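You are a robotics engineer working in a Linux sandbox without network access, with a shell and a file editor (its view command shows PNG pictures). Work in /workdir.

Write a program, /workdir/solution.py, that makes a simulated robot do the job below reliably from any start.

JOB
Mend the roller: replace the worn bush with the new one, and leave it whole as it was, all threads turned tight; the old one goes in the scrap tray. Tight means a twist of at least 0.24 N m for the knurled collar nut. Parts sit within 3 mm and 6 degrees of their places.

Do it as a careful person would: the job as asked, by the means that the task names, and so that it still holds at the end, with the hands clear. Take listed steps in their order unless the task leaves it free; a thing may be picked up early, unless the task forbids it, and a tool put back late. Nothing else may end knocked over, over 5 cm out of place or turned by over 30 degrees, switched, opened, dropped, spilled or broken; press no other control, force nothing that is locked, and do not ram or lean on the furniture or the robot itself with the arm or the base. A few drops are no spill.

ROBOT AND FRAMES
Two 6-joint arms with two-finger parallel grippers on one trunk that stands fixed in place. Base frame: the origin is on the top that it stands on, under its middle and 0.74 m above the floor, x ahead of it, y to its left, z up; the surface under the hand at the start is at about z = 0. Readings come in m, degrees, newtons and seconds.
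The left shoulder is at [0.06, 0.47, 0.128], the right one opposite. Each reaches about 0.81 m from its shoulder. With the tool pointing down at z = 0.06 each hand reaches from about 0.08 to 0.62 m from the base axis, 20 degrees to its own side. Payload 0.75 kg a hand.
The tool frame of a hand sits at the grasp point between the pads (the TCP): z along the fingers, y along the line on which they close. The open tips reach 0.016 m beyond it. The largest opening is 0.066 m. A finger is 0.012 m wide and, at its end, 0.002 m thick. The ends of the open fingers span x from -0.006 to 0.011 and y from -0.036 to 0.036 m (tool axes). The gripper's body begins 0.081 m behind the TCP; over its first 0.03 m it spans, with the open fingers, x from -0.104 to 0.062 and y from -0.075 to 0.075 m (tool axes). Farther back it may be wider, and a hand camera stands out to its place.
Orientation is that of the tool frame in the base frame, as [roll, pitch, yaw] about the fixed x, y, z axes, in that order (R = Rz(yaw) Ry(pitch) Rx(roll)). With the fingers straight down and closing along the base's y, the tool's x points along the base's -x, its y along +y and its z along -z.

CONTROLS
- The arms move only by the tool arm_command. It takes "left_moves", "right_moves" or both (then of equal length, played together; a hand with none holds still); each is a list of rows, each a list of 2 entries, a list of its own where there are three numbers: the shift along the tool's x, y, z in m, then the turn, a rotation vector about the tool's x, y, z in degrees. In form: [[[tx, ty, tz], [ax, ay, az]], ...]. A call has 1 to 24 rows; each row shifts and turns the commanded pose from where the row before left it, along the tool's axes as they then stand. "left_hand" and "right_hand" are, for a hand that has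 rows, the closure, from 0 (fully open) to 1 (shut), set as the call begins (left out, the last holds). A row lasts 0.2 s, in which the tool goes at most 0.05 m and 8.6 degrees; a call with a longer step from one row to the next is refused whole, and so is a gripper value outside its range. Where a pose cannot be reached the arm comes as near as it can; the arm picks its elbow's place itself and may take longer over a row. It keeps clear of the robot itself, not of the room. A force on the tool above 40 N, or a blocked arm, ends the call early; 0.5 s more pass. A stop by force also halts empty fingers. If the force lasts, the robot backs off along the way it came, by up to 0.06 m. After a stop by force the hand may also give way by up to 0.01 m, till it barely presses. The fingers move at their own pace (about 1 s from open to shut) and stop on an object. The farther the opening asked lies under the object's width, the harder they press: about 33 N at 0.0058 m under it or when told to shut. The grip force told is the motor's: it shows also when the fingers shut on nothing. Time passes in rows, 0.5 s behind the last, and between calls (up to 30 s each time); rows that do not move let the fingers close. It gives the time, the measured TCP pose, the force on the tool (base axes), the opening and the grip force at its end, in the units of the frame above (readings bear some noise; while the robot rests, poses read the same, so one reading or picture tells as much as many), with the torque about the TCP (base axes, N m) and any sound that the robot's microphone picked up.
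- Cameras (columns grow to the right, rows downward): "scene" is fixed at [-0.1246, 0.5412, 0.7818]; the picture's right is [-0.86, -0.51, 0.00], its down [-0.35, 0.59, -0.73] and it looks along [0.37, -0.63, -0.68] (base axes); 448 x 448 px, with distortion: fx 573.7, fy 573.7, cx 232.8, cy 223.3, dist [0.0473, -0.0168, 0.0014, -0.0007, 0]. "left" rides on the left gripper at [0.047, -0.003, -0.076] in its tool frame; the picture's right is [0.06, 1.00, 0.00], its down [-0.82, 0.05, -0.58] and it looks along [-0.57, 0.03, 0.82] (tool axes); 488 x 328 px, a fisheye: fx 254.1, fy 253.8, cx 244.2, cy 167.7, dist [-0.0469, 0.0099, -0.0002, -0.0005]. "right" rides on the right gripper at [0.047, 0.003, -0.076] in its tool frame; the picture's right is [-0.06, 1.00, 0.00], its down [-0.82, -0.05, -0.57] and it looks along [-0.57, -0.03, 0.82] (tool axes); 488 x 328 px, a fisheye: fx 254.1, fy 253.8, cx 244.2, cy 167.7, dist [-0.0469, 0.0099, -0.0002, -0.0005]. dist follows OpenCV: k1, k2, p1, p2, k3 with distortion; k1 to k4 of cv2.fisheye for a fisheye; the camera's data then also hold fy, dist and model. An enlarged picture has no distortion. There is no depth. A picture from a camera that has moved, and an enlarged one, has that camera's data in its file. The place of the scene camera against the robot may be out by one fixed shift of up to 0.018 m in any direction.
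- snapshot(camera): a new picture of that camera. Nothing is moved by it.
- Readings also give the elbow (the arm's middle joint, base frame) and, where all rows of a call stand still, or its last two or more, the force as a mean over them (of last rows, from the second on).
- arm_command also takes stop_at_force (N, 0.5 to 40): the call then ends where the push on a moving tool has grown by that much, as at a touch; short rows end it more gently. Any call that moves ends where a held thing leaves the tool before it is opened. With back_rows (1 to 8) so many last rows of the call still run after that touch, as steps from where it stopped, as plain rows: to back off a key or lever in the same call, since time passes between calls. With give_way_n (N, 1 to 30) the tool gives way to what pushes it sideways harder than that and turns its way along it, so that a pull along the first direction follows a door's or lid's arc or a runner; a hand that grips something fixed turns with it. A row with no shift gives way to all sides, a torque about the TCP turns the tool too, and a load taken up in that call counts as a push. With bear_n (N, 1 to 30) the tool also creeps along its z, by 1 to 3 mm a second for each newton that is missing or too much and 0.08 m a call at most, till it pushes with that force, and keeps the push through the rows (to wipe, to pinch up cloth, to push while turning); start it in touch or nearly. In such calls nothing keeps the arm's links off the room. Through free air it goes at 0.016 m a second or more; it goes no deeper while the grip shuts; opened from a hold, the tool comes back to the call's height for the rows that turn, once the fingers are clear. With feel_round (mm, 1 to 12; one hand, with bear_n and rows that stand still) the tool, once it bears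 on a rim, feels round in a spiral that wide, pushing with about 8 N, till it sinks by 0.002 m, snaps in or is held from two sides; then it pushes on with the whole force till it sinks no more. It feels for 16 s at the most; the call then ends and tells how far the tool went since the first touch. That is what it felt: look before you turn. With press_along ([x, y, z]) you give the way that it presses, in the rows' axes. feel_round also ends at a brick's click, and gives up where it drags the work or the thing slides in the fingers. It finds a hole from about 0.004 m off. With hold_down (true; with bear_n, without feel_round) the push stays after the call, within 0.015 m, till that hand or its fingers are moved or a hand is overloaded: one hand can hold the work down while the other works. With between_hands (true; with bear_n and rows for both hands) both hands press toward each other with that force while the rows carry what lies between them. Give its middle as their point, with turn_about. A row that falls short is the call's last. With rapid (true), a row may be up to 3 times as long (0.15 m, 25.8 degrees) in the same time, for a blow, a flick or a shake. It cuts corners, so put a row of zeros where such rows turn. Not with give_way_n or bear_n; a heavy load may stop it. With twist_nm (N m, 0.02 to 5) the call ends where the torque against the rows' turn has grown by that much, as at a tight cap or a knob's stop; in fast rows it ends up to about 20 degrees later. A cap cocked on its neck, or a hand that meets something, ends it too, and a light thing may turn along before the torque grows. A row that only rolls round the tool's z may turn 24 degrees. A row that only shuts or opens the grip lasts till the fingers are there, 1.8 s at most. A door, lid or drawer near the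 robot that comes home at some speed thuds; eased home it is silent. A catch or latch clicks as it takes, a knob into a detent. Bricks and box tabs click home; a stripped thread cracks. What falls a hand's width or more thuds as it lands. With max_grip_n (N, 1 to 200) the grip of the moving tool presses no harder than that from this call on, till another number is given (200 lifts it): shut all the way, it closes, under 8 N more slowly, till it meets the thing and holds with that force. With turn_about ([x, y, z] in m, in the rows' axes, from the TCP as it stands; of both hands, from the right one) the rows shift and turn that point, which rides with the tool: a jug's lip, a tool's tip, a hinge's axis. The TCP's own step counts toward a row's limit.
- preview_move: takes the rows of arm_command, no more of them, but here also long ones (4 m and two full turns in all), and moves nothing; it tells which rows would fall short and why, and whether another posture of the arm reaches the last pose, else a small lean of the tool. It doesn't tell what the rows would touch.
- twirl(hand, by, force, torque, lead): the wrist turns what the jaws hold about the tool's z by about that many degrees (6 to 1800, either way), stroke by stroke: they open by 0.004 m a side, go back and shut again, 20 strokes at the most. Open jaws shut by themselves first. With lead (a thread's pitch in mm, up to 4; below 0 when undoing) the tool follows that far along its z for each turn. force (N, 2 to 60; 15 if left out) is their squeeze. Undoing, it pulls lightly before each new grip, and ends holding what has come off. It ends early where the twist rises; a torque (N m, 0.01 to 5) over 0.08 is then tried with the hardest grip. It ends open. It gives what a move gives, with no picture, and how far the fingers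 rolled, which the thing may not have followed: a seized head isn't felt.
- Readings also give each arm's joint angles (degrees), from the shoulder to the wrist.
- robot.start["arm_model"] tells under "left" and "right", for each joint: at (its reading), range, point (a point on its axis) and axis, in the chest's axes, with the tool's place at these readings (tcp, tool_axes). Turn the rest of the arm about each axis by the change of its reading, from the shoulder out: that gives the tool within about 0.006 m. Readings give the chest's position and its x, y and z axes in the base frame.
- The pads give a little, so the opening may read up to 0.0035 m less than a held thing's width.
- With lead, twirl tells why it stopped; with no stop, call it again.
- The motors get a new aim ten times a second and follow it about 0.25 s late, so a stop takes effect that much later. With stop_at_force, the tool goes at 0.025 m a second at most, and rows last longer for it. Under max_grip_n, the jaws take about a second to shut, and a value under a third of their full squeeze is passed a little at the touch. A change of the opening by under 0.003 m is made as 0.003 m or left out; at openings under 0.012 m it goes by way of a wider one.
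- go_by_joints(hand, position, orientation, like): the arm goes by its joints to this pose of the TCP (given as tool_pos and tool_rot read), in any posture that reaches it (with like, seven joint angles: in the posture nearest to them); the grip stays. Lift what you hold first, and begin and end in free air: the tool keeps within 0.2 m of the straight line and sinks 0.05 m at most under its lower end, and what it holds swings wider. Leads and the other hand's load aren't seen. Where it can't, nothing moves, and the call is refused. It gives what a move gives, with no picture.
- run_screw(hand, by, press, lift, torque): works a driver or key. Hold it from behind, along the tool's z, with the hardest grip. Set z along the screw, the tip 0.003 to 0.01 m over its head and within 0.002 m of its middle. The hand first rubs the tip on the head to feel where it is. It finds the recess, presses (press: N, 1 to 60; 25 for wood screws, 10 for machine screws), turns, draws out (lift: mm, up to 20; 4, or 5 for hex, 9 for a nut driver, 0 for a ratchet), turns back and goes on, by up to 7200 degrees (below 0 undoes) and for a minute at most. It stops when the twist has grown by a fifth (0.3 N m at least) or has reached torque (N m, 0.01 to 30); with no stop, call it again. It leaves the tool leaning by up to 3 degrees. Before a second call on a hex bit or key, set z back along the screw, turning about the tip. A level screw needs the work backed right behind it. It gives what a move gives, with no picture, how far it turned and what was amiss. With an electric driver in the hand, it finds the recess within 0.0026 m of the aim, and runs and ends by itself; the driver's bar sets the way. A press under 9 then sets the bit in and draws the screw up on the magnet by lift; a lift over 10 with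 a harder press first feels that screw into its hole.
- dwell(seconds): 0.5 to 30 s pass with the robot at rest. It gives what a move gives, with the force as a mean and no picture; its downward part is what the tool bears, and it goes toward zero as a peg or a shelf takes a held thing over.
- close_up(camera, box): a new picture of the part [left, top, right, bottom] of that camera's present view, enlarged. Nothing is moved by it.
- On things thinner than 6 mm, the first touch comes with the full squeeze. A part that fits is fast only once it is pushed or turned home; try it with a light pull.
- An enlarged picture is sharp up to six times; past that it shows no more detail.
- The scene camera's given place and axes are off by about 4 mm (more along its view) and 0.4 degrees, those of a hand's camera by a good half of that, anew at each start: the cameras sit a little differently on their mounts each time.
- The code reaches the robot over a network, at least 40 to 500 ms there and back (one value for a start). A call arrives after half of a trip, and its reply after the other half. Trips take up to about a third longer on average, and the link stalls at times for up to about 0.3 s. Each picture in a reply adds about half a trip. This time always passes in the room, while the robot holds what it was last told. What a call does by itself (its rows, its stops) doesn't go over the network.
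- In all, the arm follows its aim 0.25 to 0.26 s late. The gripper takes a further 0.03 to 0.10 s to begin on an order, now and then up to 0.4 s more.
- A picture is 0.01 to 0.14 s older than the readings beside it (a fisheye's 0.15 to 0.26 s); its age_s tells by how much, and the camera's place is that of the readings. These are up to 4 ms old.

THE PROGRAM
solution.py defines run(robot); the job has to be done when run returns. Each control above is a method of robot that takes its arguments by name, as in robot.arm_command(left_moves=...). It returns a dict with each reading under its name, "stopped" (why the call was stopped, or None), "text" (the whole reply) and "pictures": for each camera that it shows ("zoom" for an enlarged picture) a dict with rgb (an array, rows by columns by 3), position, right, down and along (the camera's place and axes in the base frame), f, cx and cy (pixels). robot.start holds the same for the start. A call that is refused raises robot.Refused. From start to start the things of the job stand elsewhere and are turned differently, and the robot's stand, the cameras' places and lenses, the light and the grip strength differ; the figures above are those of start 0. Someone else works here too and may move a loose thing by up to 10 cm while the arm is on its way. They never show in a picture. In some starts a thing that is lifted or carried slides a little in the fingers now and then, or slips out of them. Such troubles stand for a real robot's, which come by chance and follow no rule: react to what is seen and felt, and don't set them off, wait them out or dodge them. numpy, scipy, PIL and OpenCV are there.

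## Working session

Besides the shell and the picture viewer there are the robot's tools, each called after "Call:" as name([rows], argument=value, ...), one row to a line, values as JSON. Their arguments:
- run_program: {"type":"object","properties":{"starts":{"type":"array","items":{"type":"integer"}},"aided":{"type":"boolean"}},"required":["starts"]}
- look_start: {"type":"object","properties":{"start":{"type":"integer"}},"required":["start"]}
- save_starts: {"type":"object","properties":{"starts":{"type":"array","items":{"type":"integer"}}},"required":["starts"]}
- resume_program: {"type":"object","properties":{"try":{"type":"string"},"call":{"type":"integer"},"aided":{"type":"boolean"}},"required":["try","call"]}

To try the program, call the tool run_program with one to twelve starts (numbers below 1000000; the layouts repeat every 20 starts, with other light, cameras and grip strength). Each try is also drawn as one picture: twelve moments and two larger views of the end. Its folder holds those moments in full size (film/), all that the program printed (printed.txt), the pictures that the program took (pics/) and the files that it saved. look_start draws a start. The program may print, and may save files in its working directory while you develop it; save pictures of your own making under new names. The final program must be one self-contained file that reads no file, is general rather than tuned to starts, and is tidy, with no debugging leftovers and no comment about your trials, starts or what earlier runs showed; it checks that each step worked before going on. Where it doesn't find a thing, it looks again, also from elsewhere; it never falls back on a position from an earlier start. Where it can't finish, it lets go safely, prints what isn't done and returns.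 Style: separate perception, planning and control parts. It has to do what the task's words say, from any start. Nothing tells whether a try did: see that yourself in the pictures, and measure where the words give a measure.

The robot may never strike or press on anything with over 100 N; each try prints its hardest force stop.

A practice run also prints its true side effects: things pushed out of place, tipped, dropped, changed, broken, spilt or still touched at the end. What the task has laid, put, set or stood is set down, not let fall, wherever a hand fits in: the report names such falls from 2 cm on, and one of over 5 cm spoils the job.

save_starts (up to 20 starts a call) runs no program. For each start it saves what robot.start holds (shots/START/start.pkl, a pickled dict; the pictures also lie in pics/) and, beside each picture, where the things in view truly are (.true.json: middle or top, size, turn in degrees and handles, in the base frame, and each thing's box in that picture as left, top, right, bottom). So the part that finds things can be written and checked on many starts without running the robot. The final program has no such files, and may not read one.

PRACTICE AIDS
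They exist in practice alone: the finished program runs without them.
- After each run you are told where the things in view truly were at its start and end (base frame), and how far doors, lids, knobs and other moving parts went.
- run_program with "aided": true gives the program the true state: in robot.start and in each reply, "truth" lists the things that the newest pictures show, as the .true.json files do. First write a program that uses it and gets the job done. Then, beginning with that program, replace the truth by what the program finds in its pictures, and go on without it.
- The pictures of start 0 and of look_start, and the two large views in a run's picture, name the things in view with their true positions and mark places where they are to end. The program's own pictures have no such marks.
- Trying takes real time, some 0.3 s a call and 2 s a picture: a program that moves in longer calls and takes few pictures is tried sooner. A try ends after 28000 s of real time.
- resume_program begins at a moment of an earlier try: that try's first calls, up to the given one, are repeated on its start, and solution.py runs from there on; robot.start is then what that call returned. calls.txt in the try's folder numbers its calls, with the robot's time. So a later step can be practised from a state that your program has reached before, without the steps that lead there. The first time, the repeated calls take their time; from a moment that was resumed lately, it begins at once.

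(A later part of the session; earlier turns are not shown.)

View /workdir/dev/a.png

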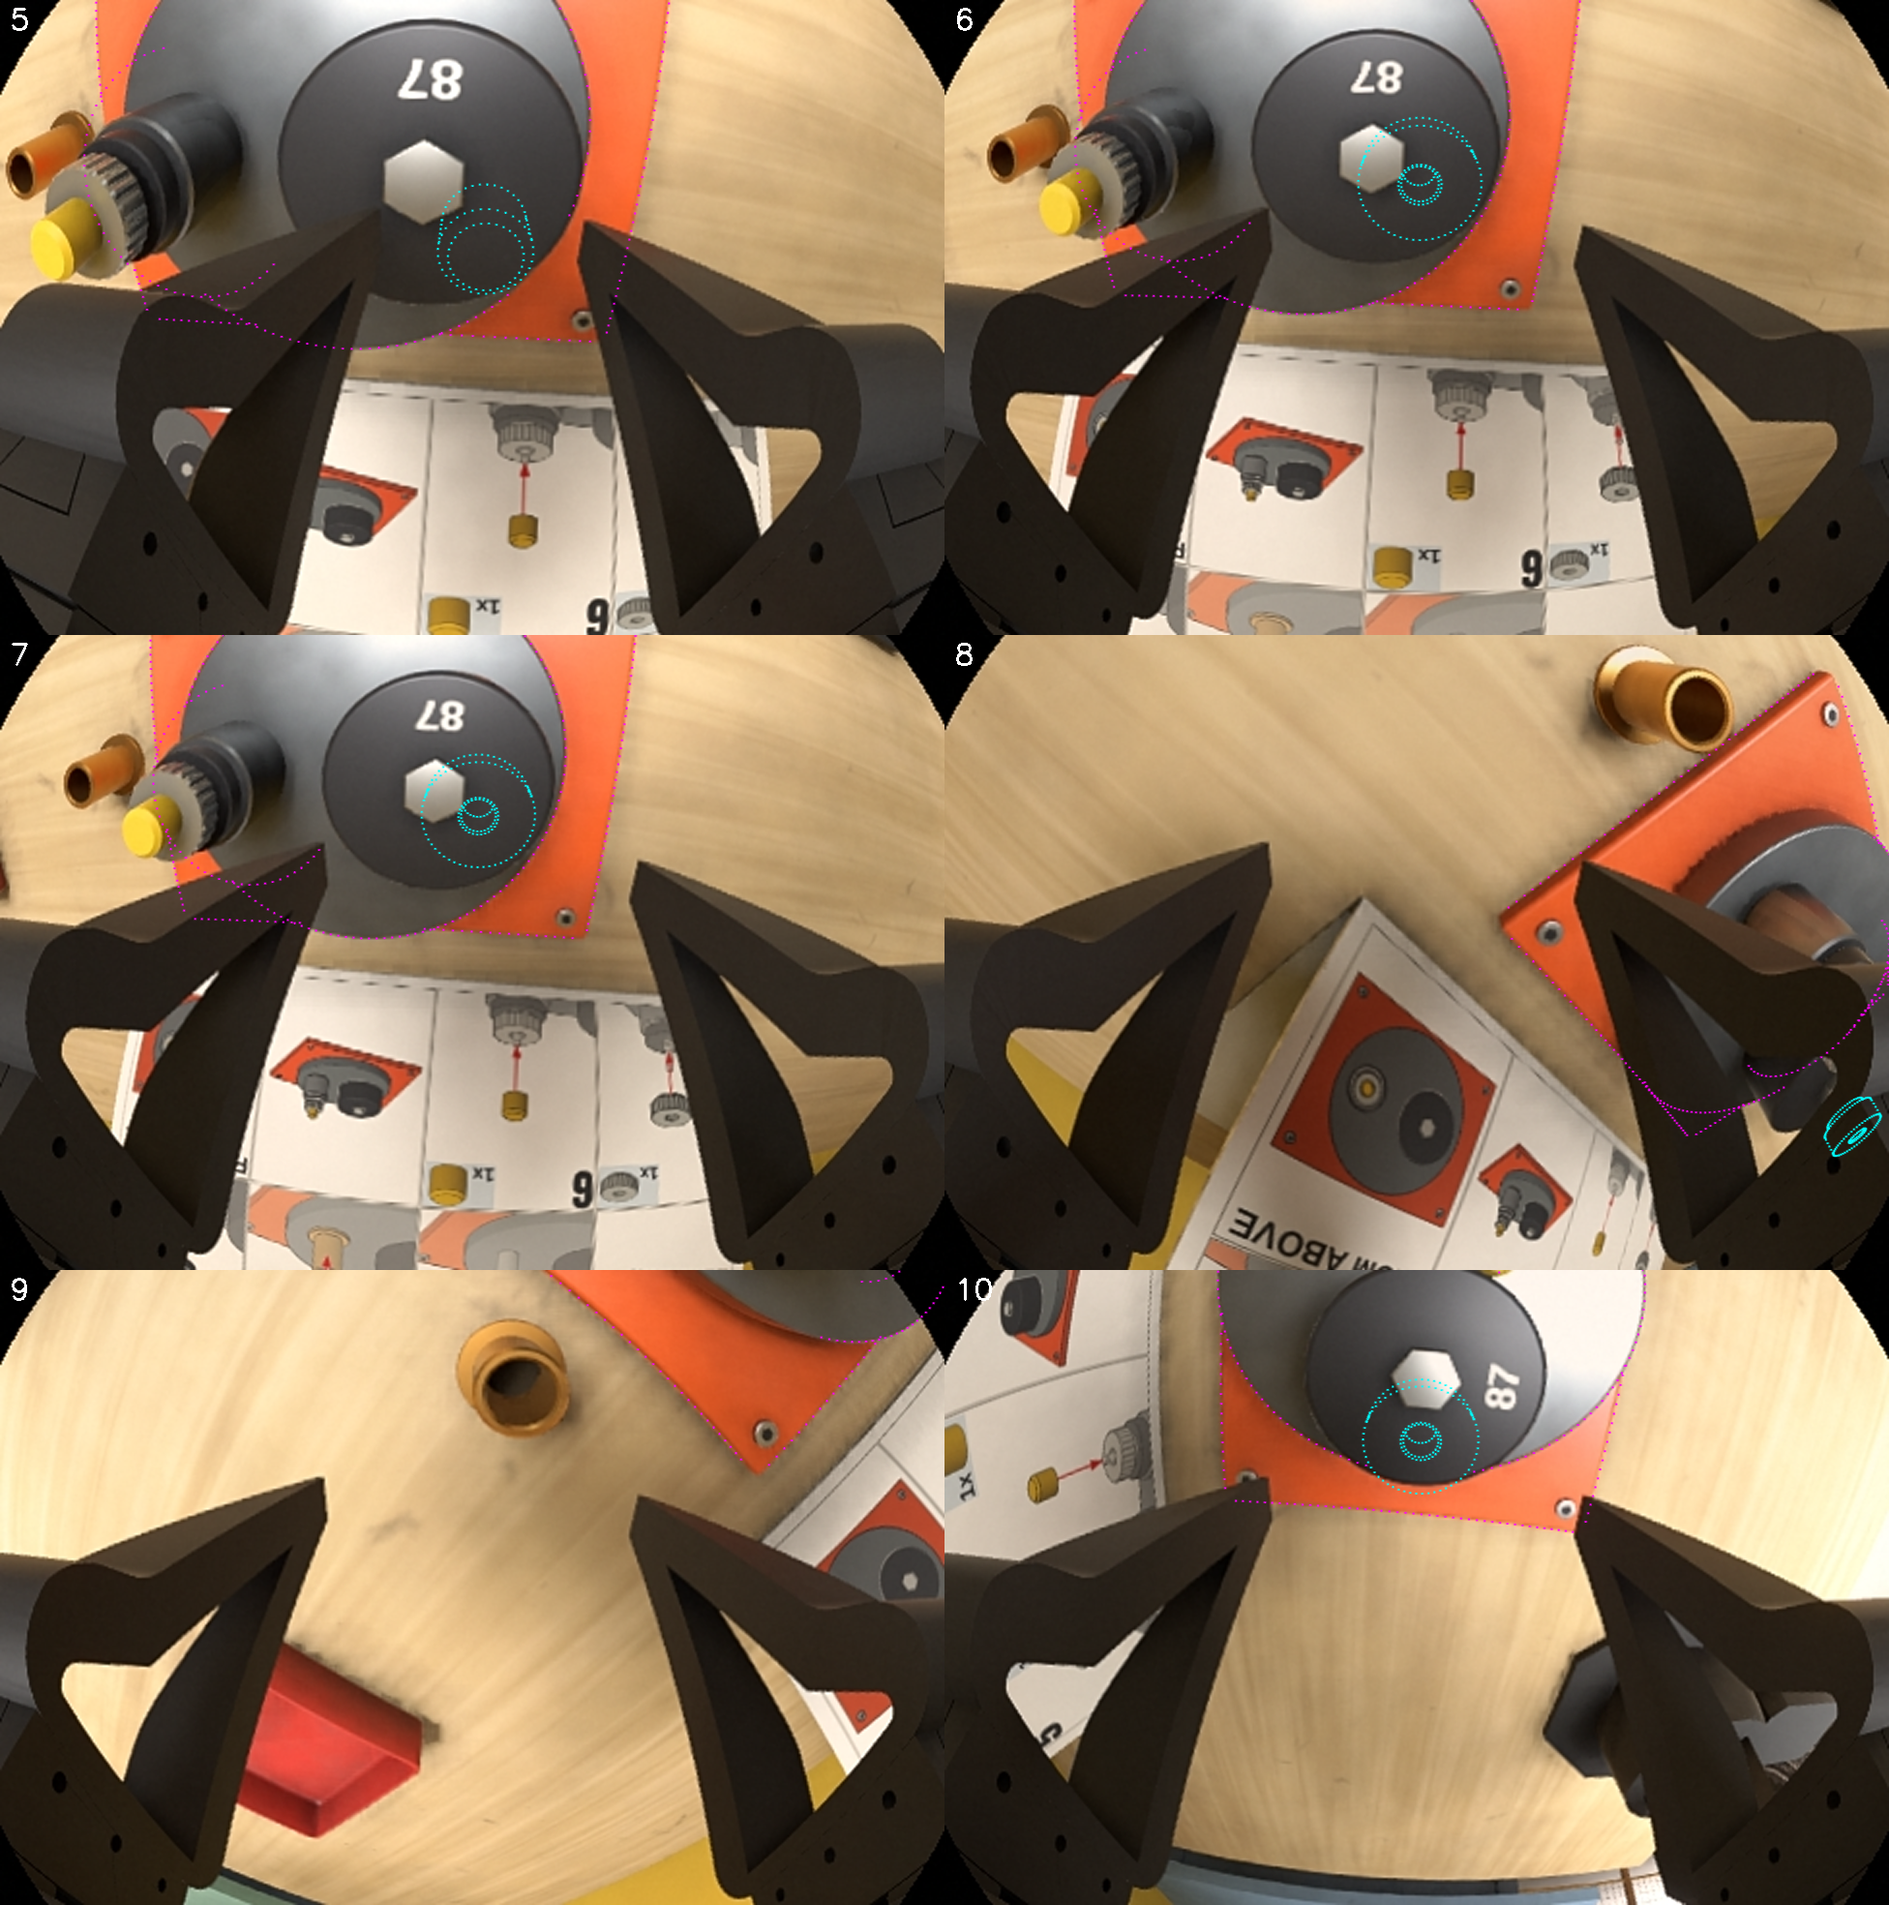

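```bash
cd /workdir; ls; wc -l src/*.py; cat dev/mk.sh dev/mkf.sh; cat src/a_base.py src/b_shapes.py
```

```text
dev
pics
runs
shots
solution.py
src
start0
   117 src/a_base.py
   116 src/b_shapes.py
   544 src/c_view.py
   309 src/d_plan.py
   332 src/e_arm.py
   624 src/f_job.py
  2042 total
#!/bin/sh
cd /workdir && cat src/[a-f]_*.py dev/note.py > solution.py && python3 -c "import solution"
#!/bin/sh
# final build
cd /workdir && cat src/[a-f]_*.py | grep -v '^ *note(' > solution.py && python3 -c "import solution" && ! grep -n "note(" solution.py
"""Mend the bending roller: take its stack apart, swap the bush and build it up again.

The file has four parts: known shapes, perception, planning and control; the job's steps come last.
Lengths are in metres and angles in radians; poses are 4 x 4 matrices in the robot's base frame.
"""
from collections import Counter, namedtuple
from functools import cached_property

import cv2
import numpy as np
from scipy.spatial.transform import Rotation

DEG = np.pi / 180
UP = np.array([0.0, 0.0, 1.0])


class Trouble(Exception):
    """A step did not work out."""


def pose(R=None, p=None):
    T = np.eye(4)
    if R is not None:
        T[:3, :3] = R
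    if p is not None:
        T[:3, 3] = p
    return T


def inv(T):
    return pose(T[:3, :3].T, -T[:3, :3].T @ T[:3, 3])


def apply(T, points):
    return np.asarray(points, float) @ T[:3, :3].T + T[:3, 3]


def turn(vector):
    return cv2.Rodrigues(np.asarray(vector, float))[0]


def turn_vector(R):
    return Rotation.from_matrix(R).as_rotvec()


def unit(v):
    v = np.asarray(v, float)
    return v / np.maximum(np.linalg.norm(v, axis=-1, keepdims=True), 1e-12)


def from_axes(axes):
    u, _, vt = np.linalg.svd(np.array(axes, float).T)
    return u @ vt


def nudged(T, x):
    """T shifted by x[:3] and turned about its own origin by x[3:6], both in the parent's axes."""
    return pose(turn(x[3:6]) @ T[:3, :3], T[:3, 3] + x[:3])


def raised(T, by):
    return pose(p=UP * by) @ T


def lean(T):
    """The sine of the angle between a pose's z axis and the vertical."""
    return np.hypot(*T[:2, 2])


def topple(T):
    """The angle between a pose's z axis and straight up."""
    return np.arccos(np.clip(T[2, 2], -1, 1))


def distance(a, b):
    """How far apart points are as seen from above."""
    return np.linalg.norm((a - b)[..., :2], axis=-1)


def gap(A, B):
    """The nudge that takes pose A to pose B."""
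    return np.r_[B[:3, 3] - A[:3, 3], turn_vector(B[:3, :3] @ A[:3, :3].T)]


def wrap(angle):
    return (angle + np.pi) % (2 * np.pi) - np.pi


def facing(yaw, tilt=0.0):
    """Tool axes with the fingers down, the camera looking along the heading yaw and the hand tilted that way."""
    return turn(UP * yaw) @ np.diag([-1.0, 1.0, -1.0]) @ turn([0, tilt, 0])


def heading(T):
    return np.arctan2(T[1, 1], T[0, 1]) - np.pi / 2


def grid(first, second, step, axes=(0, 1)):
    """Shifts over two ranges along two of the axes."""
    a, b = np.meshgrid(*(np.arange(low, high + step / 2, step) for low, high in (first, second)))
    return a.reshape(-1, 1) * np.eye(3)[axes[0]] + b.reshape(-1, 1) * np.eye(3)[axes[1]]


def robust_fit(misfit, x, scale, prior=0, rounds=3):
    """Gauss-Newton with Cauchy weights; the last `prior` residuals keep their full weight."""
    x = np.array(x, float)
    for _ in range(rounds):
        r = misfit(x)
        J = np.array([(misfit(x + 1e-6 * e) - r) / 1e-6 for e in np.eye(len(x))]).T
        step = np.zeros(len(x))
        for _ in range(4):
            w = 1 / np.sqrt(1 + ((r + J @ step) / scale) ** 2)
            w[len(r) - prior:] = 1
            step = -np.linalg.lstsq(J * w[:, None], r * w, rcond=None)[0]
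        x += step
    return x, (J * w[:, None]).T @ (J * w[:, None])

# ---------------------------------------------------------------------------------------------
# Known shapes
# ---------------------------------------------------------------------------------------------

# The roller, in a frame on the table under its pin, with y toward the big bending die.
PLATE_HALF, PLATE_Y, PLATE_RIM, PLATE_FOOT = 0.0998, (-0.0698, 0.1798), 0.0104, 0.001
PLATE_CORNERS = np.array([[x, y, z] for x in (-PLATE_HALF, PLATE_HALF) for y in PLATE_Y for z in (0, PLATE_RIM)])
DISC_Y, DISC_RADIUS, DISC_RIM = 0.0549, 0.0934, 0.0334
DIE_Y, DIE_RADIUS, DIE_RIM = 0.0948, 0.0432, 0.0725
PLATE_TOP, DISC_TOP, DIE_TOP = 0.012, 0.034, 0.074
SHANK_RADIUS, SHANK_TOP, THREAD_TOP, PIN_TOP, PITCH = 0.010, 0.079, 0.098, 0.1145, 0.0015

TOP_HALF = (0.4, 0.7)  # the roller is bolted to the middle of the table, which stands against a wall
TRAY_HALF, TRAY_RIM, TRAY_FLOOR = (0.07, 0.055), 0.035, 0.004
LEAFLET_HALF, LEAFLET_TOP, LEAFLET_LEAN = 0.21, 0.267, 25 * DEG

# A finger in the tool frame, y counted from its inner face: a hull round it, and the ends of its outline's
# straight stretches (tip, heel of the tip, a point up its back, a point up its inner edge).
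WIDEST, PAD = 0.066, np.array([0.003, 0, 0.006])
FINGER_HULL = np.array([[11, -1, 18], [-3, -1, 18], [11, 3, 18], [21, 0, -35], [21, 45, -35], [22, 60, -60],
                        [-30, 2, -80], [20, -1, -80], [-30, 60, -80]]) / 1000
FINGER_CORNERS = np.array([[8.9, 0.2, 16.2], [-1.5, 0.2, 16.2], [15.5, 18.2, -20], [-19.7, 4.7, -40]]) / 1000

# Colour changes across an edge, as weights on red, green and blue.
ANY, BRIGHTER, LESS_RED, WARMER = (0, 0, 0), (0.5, 0.5, 0), (-1, 1, 0), (1, 0, -1)


class Part:
    """A turned part of the stack, in a frame at the middle of its foot; all sizes are given in mm.

    outer and inner are its profile as (radius, height) from the foot up. width is what the fingers span,
    seat the height of its foot on the roller, mouths the heights at which it meets a closer fit on its way there,
    hold the TCP's place (back from the axis, up from the foot) and tint the range of its colour.
    """

    def __init__(self, name, outer, inner, width, seat, mouths, hold, tint):
        self.name, self.tint = name, np.array(tint)
        self.outer, self.inner, self.mouths, self.hold = (np.array(sizes) / 1000 for sizes in (outer, inner, mouths, hold))
        self.width, self.seat = width / 1000, seat / 1000
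        self.radius, self.height = max(self.outer[:, 0].max(), self.width / 2), self.outer[-1, 1]
        self.reversible, self.ribbed = self.outer[0, 0] == self.outer[-1, 0], self.radius > self.outer[:, 0].max()
        self.lying = np.pi / 2 + np.arctan2(self.radius - self.width / 2, self.height)

    def contains(self, points, margin=0.0001):
        r, z = np.hypot(points[..., 0], points[..., 1]), points[..., 2]
        between = (r < np.interp(z, *self.outer.T[::-1]) - margin) & (r > np.interp(z, *self.inner.T[::-1]) + margin)
        return between & (z > margin) & (z < self.height - margin)

    def hull(self, margin=0.0):
        """Corners of a prism round the part."""
        r = self.radius + margin
        angles = np.arange(12) * np.pi / 6
        return np.array([[r * np.cos(a), r * np.sin(a), z] for a in angles for z in (-margin, self.height + margin)])

    @cached_property
    def skin(self):
        """Points over its outside."""
        heights = np.linspace(0, self.height, 12)
        return np.array([[r * np.cos(a), r * np.sin(a), z] for a in np.arange(16) * np.pi / 8
                         for r, z in zip(np.interp(heights, *self.outer.T[::-1]), heights)])

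    def middle(self, place):
        return apply(place, UP * self.height / 2)

    def footprint(self, place):
        """Its radius as seen from above."""
        return np.hypot(self.radius, self.height / 2 * lean(place))

    def extent(self, place):
        """The heights of its lowest and its highest point."""
        axis, bulge = place[2, 3] + self.outer[:, 1] * place[2, 2], self.outer[:, 0] * lean(place)
        return (axis - bulge).min(), (axis + bulge).max()

    def resting(self, spot, R):
        """Its pose when it is turned by R and rests on the spot."""
        place = pose(R, spot - R @ UP * self.height / 2)
        return raised(place, spot[2] - self.extent(place)[0])

    def postures(self):
        """The ways in which it can be turned when it rests on a level surface."""
        yaws = np.arange(0, 180 if self.reversible else 360, 15) * DEG
        on_its_side = [turn(UP * yaw) @ turn([0, self.lying, 0]) for yaw in yaws]
        return [np.eye(3)] + on_its_side + [turn([0, np.pi, 0])] * (not self.reversible)

    def attitudes(self, step):
        """Turns that point its axis every way, about a step apart."""
        tilts = np.arange(0, (np.pi / 2 if self.reversible else np.pi) + step / 2, step)
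        return [turn(UP * yaw) @ turn([0, tilt, 0]) for tilt in tilts
                for yaw in np.linspace(0, 2 * np.pi, int(2 * np.pi * abs(np.sin(tilt)) / step) + 1, endpoint=False)]

    def flipped(self, place):
        """The pose with its two ends swapped."""
        return place @ pose(turn([np.pi, 0, 0]), UP * self.height)

    def turned_up(self, place, up):
        """The same pose, told from the other end if both are alike and its axis points away from up."""
        return self.flipped(place) if self.reversible and place[:3, 2] @ up < 0 else place


BUSH_PROFILE = [(20, 0), (20, 4), (14, 4.01), (14, 43), (13, 44)], [(11.3, 0), (10.15, 1), (10.15, 43), (11.3, 44)]
CAP = Part("grease nipple cap", [(9, 0), (9, 14), (7, 16)], [(4.2, 0), (4.2, 11), (0, 11.01)],
           width=18, seat=105, mouths=[114.5], hold=(3, 19), tint=[(-0.15, 0.35, -0.9), (0.2, 2.5, 0.6)])
NUT = Part("collar nut", [(13, 0), (13, 4), (17.15, 4.01), (17.15, 16)], [(6, 0), (5.25, 0.75), (5.25, 15.25), (6, 16)],
           width=36, seat=89, mouths=[114.5, 98], hold=(0, 21), tint=[(-0.3, -0.6, -0.9), (0.1, 0.25, 0.6)])
COLLAR = Part("thrust collar", [(20.2, 0), (21, 0.8), (21, 9.2), (20.2, 10)], [(6.2, 0), (5.3, 0.9), (5.3, 9.1), (6.2, 10)],
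              width=42, seat=79, mouths=[114.5, 98], hold=(3, 17.5), tint=[(-0.35, -0.7, -2.5), (0.1, 0.1, -0.45)])
SLEEVE = Part("steel sleeve", [(23.3, 0), (24.5, 1.2), (24.5, 38.8), (23.3, 40)], [(15.4, 0), (14.3, 1.1), (14.3, 38.9), (15.4, 40)],
              width=49, seat=38, mouths=[78], hold=(0, 30), tint=[(-0.3, -0.6, -1.3), (0.12, 0.25, 0.5)])
WORN_BUSH = Part("worn bush", *BUSH_PROFILE,
                 width=28, seat=34, mouths=[79], hold=(0, 34), tint=[(-0.02, -0.3, -2.2), (0.35, 0.22, -0.4)])
NEW_BUSH = Part("new bush", *BUSH_PROFILE,
                width=28, seat=34, mouths=[79], hold=(0, 34), tint=[(0.14, 0.24, -1.6), (0.7, 1.6, 0.3)])
AS_FOUND = [WORN_BUSH, SLEEVE, COLLAR, NUT, CAP]
MENDED = [NEW_BUSH, SLEEVE, COLLAR, NUT, CAP]
```

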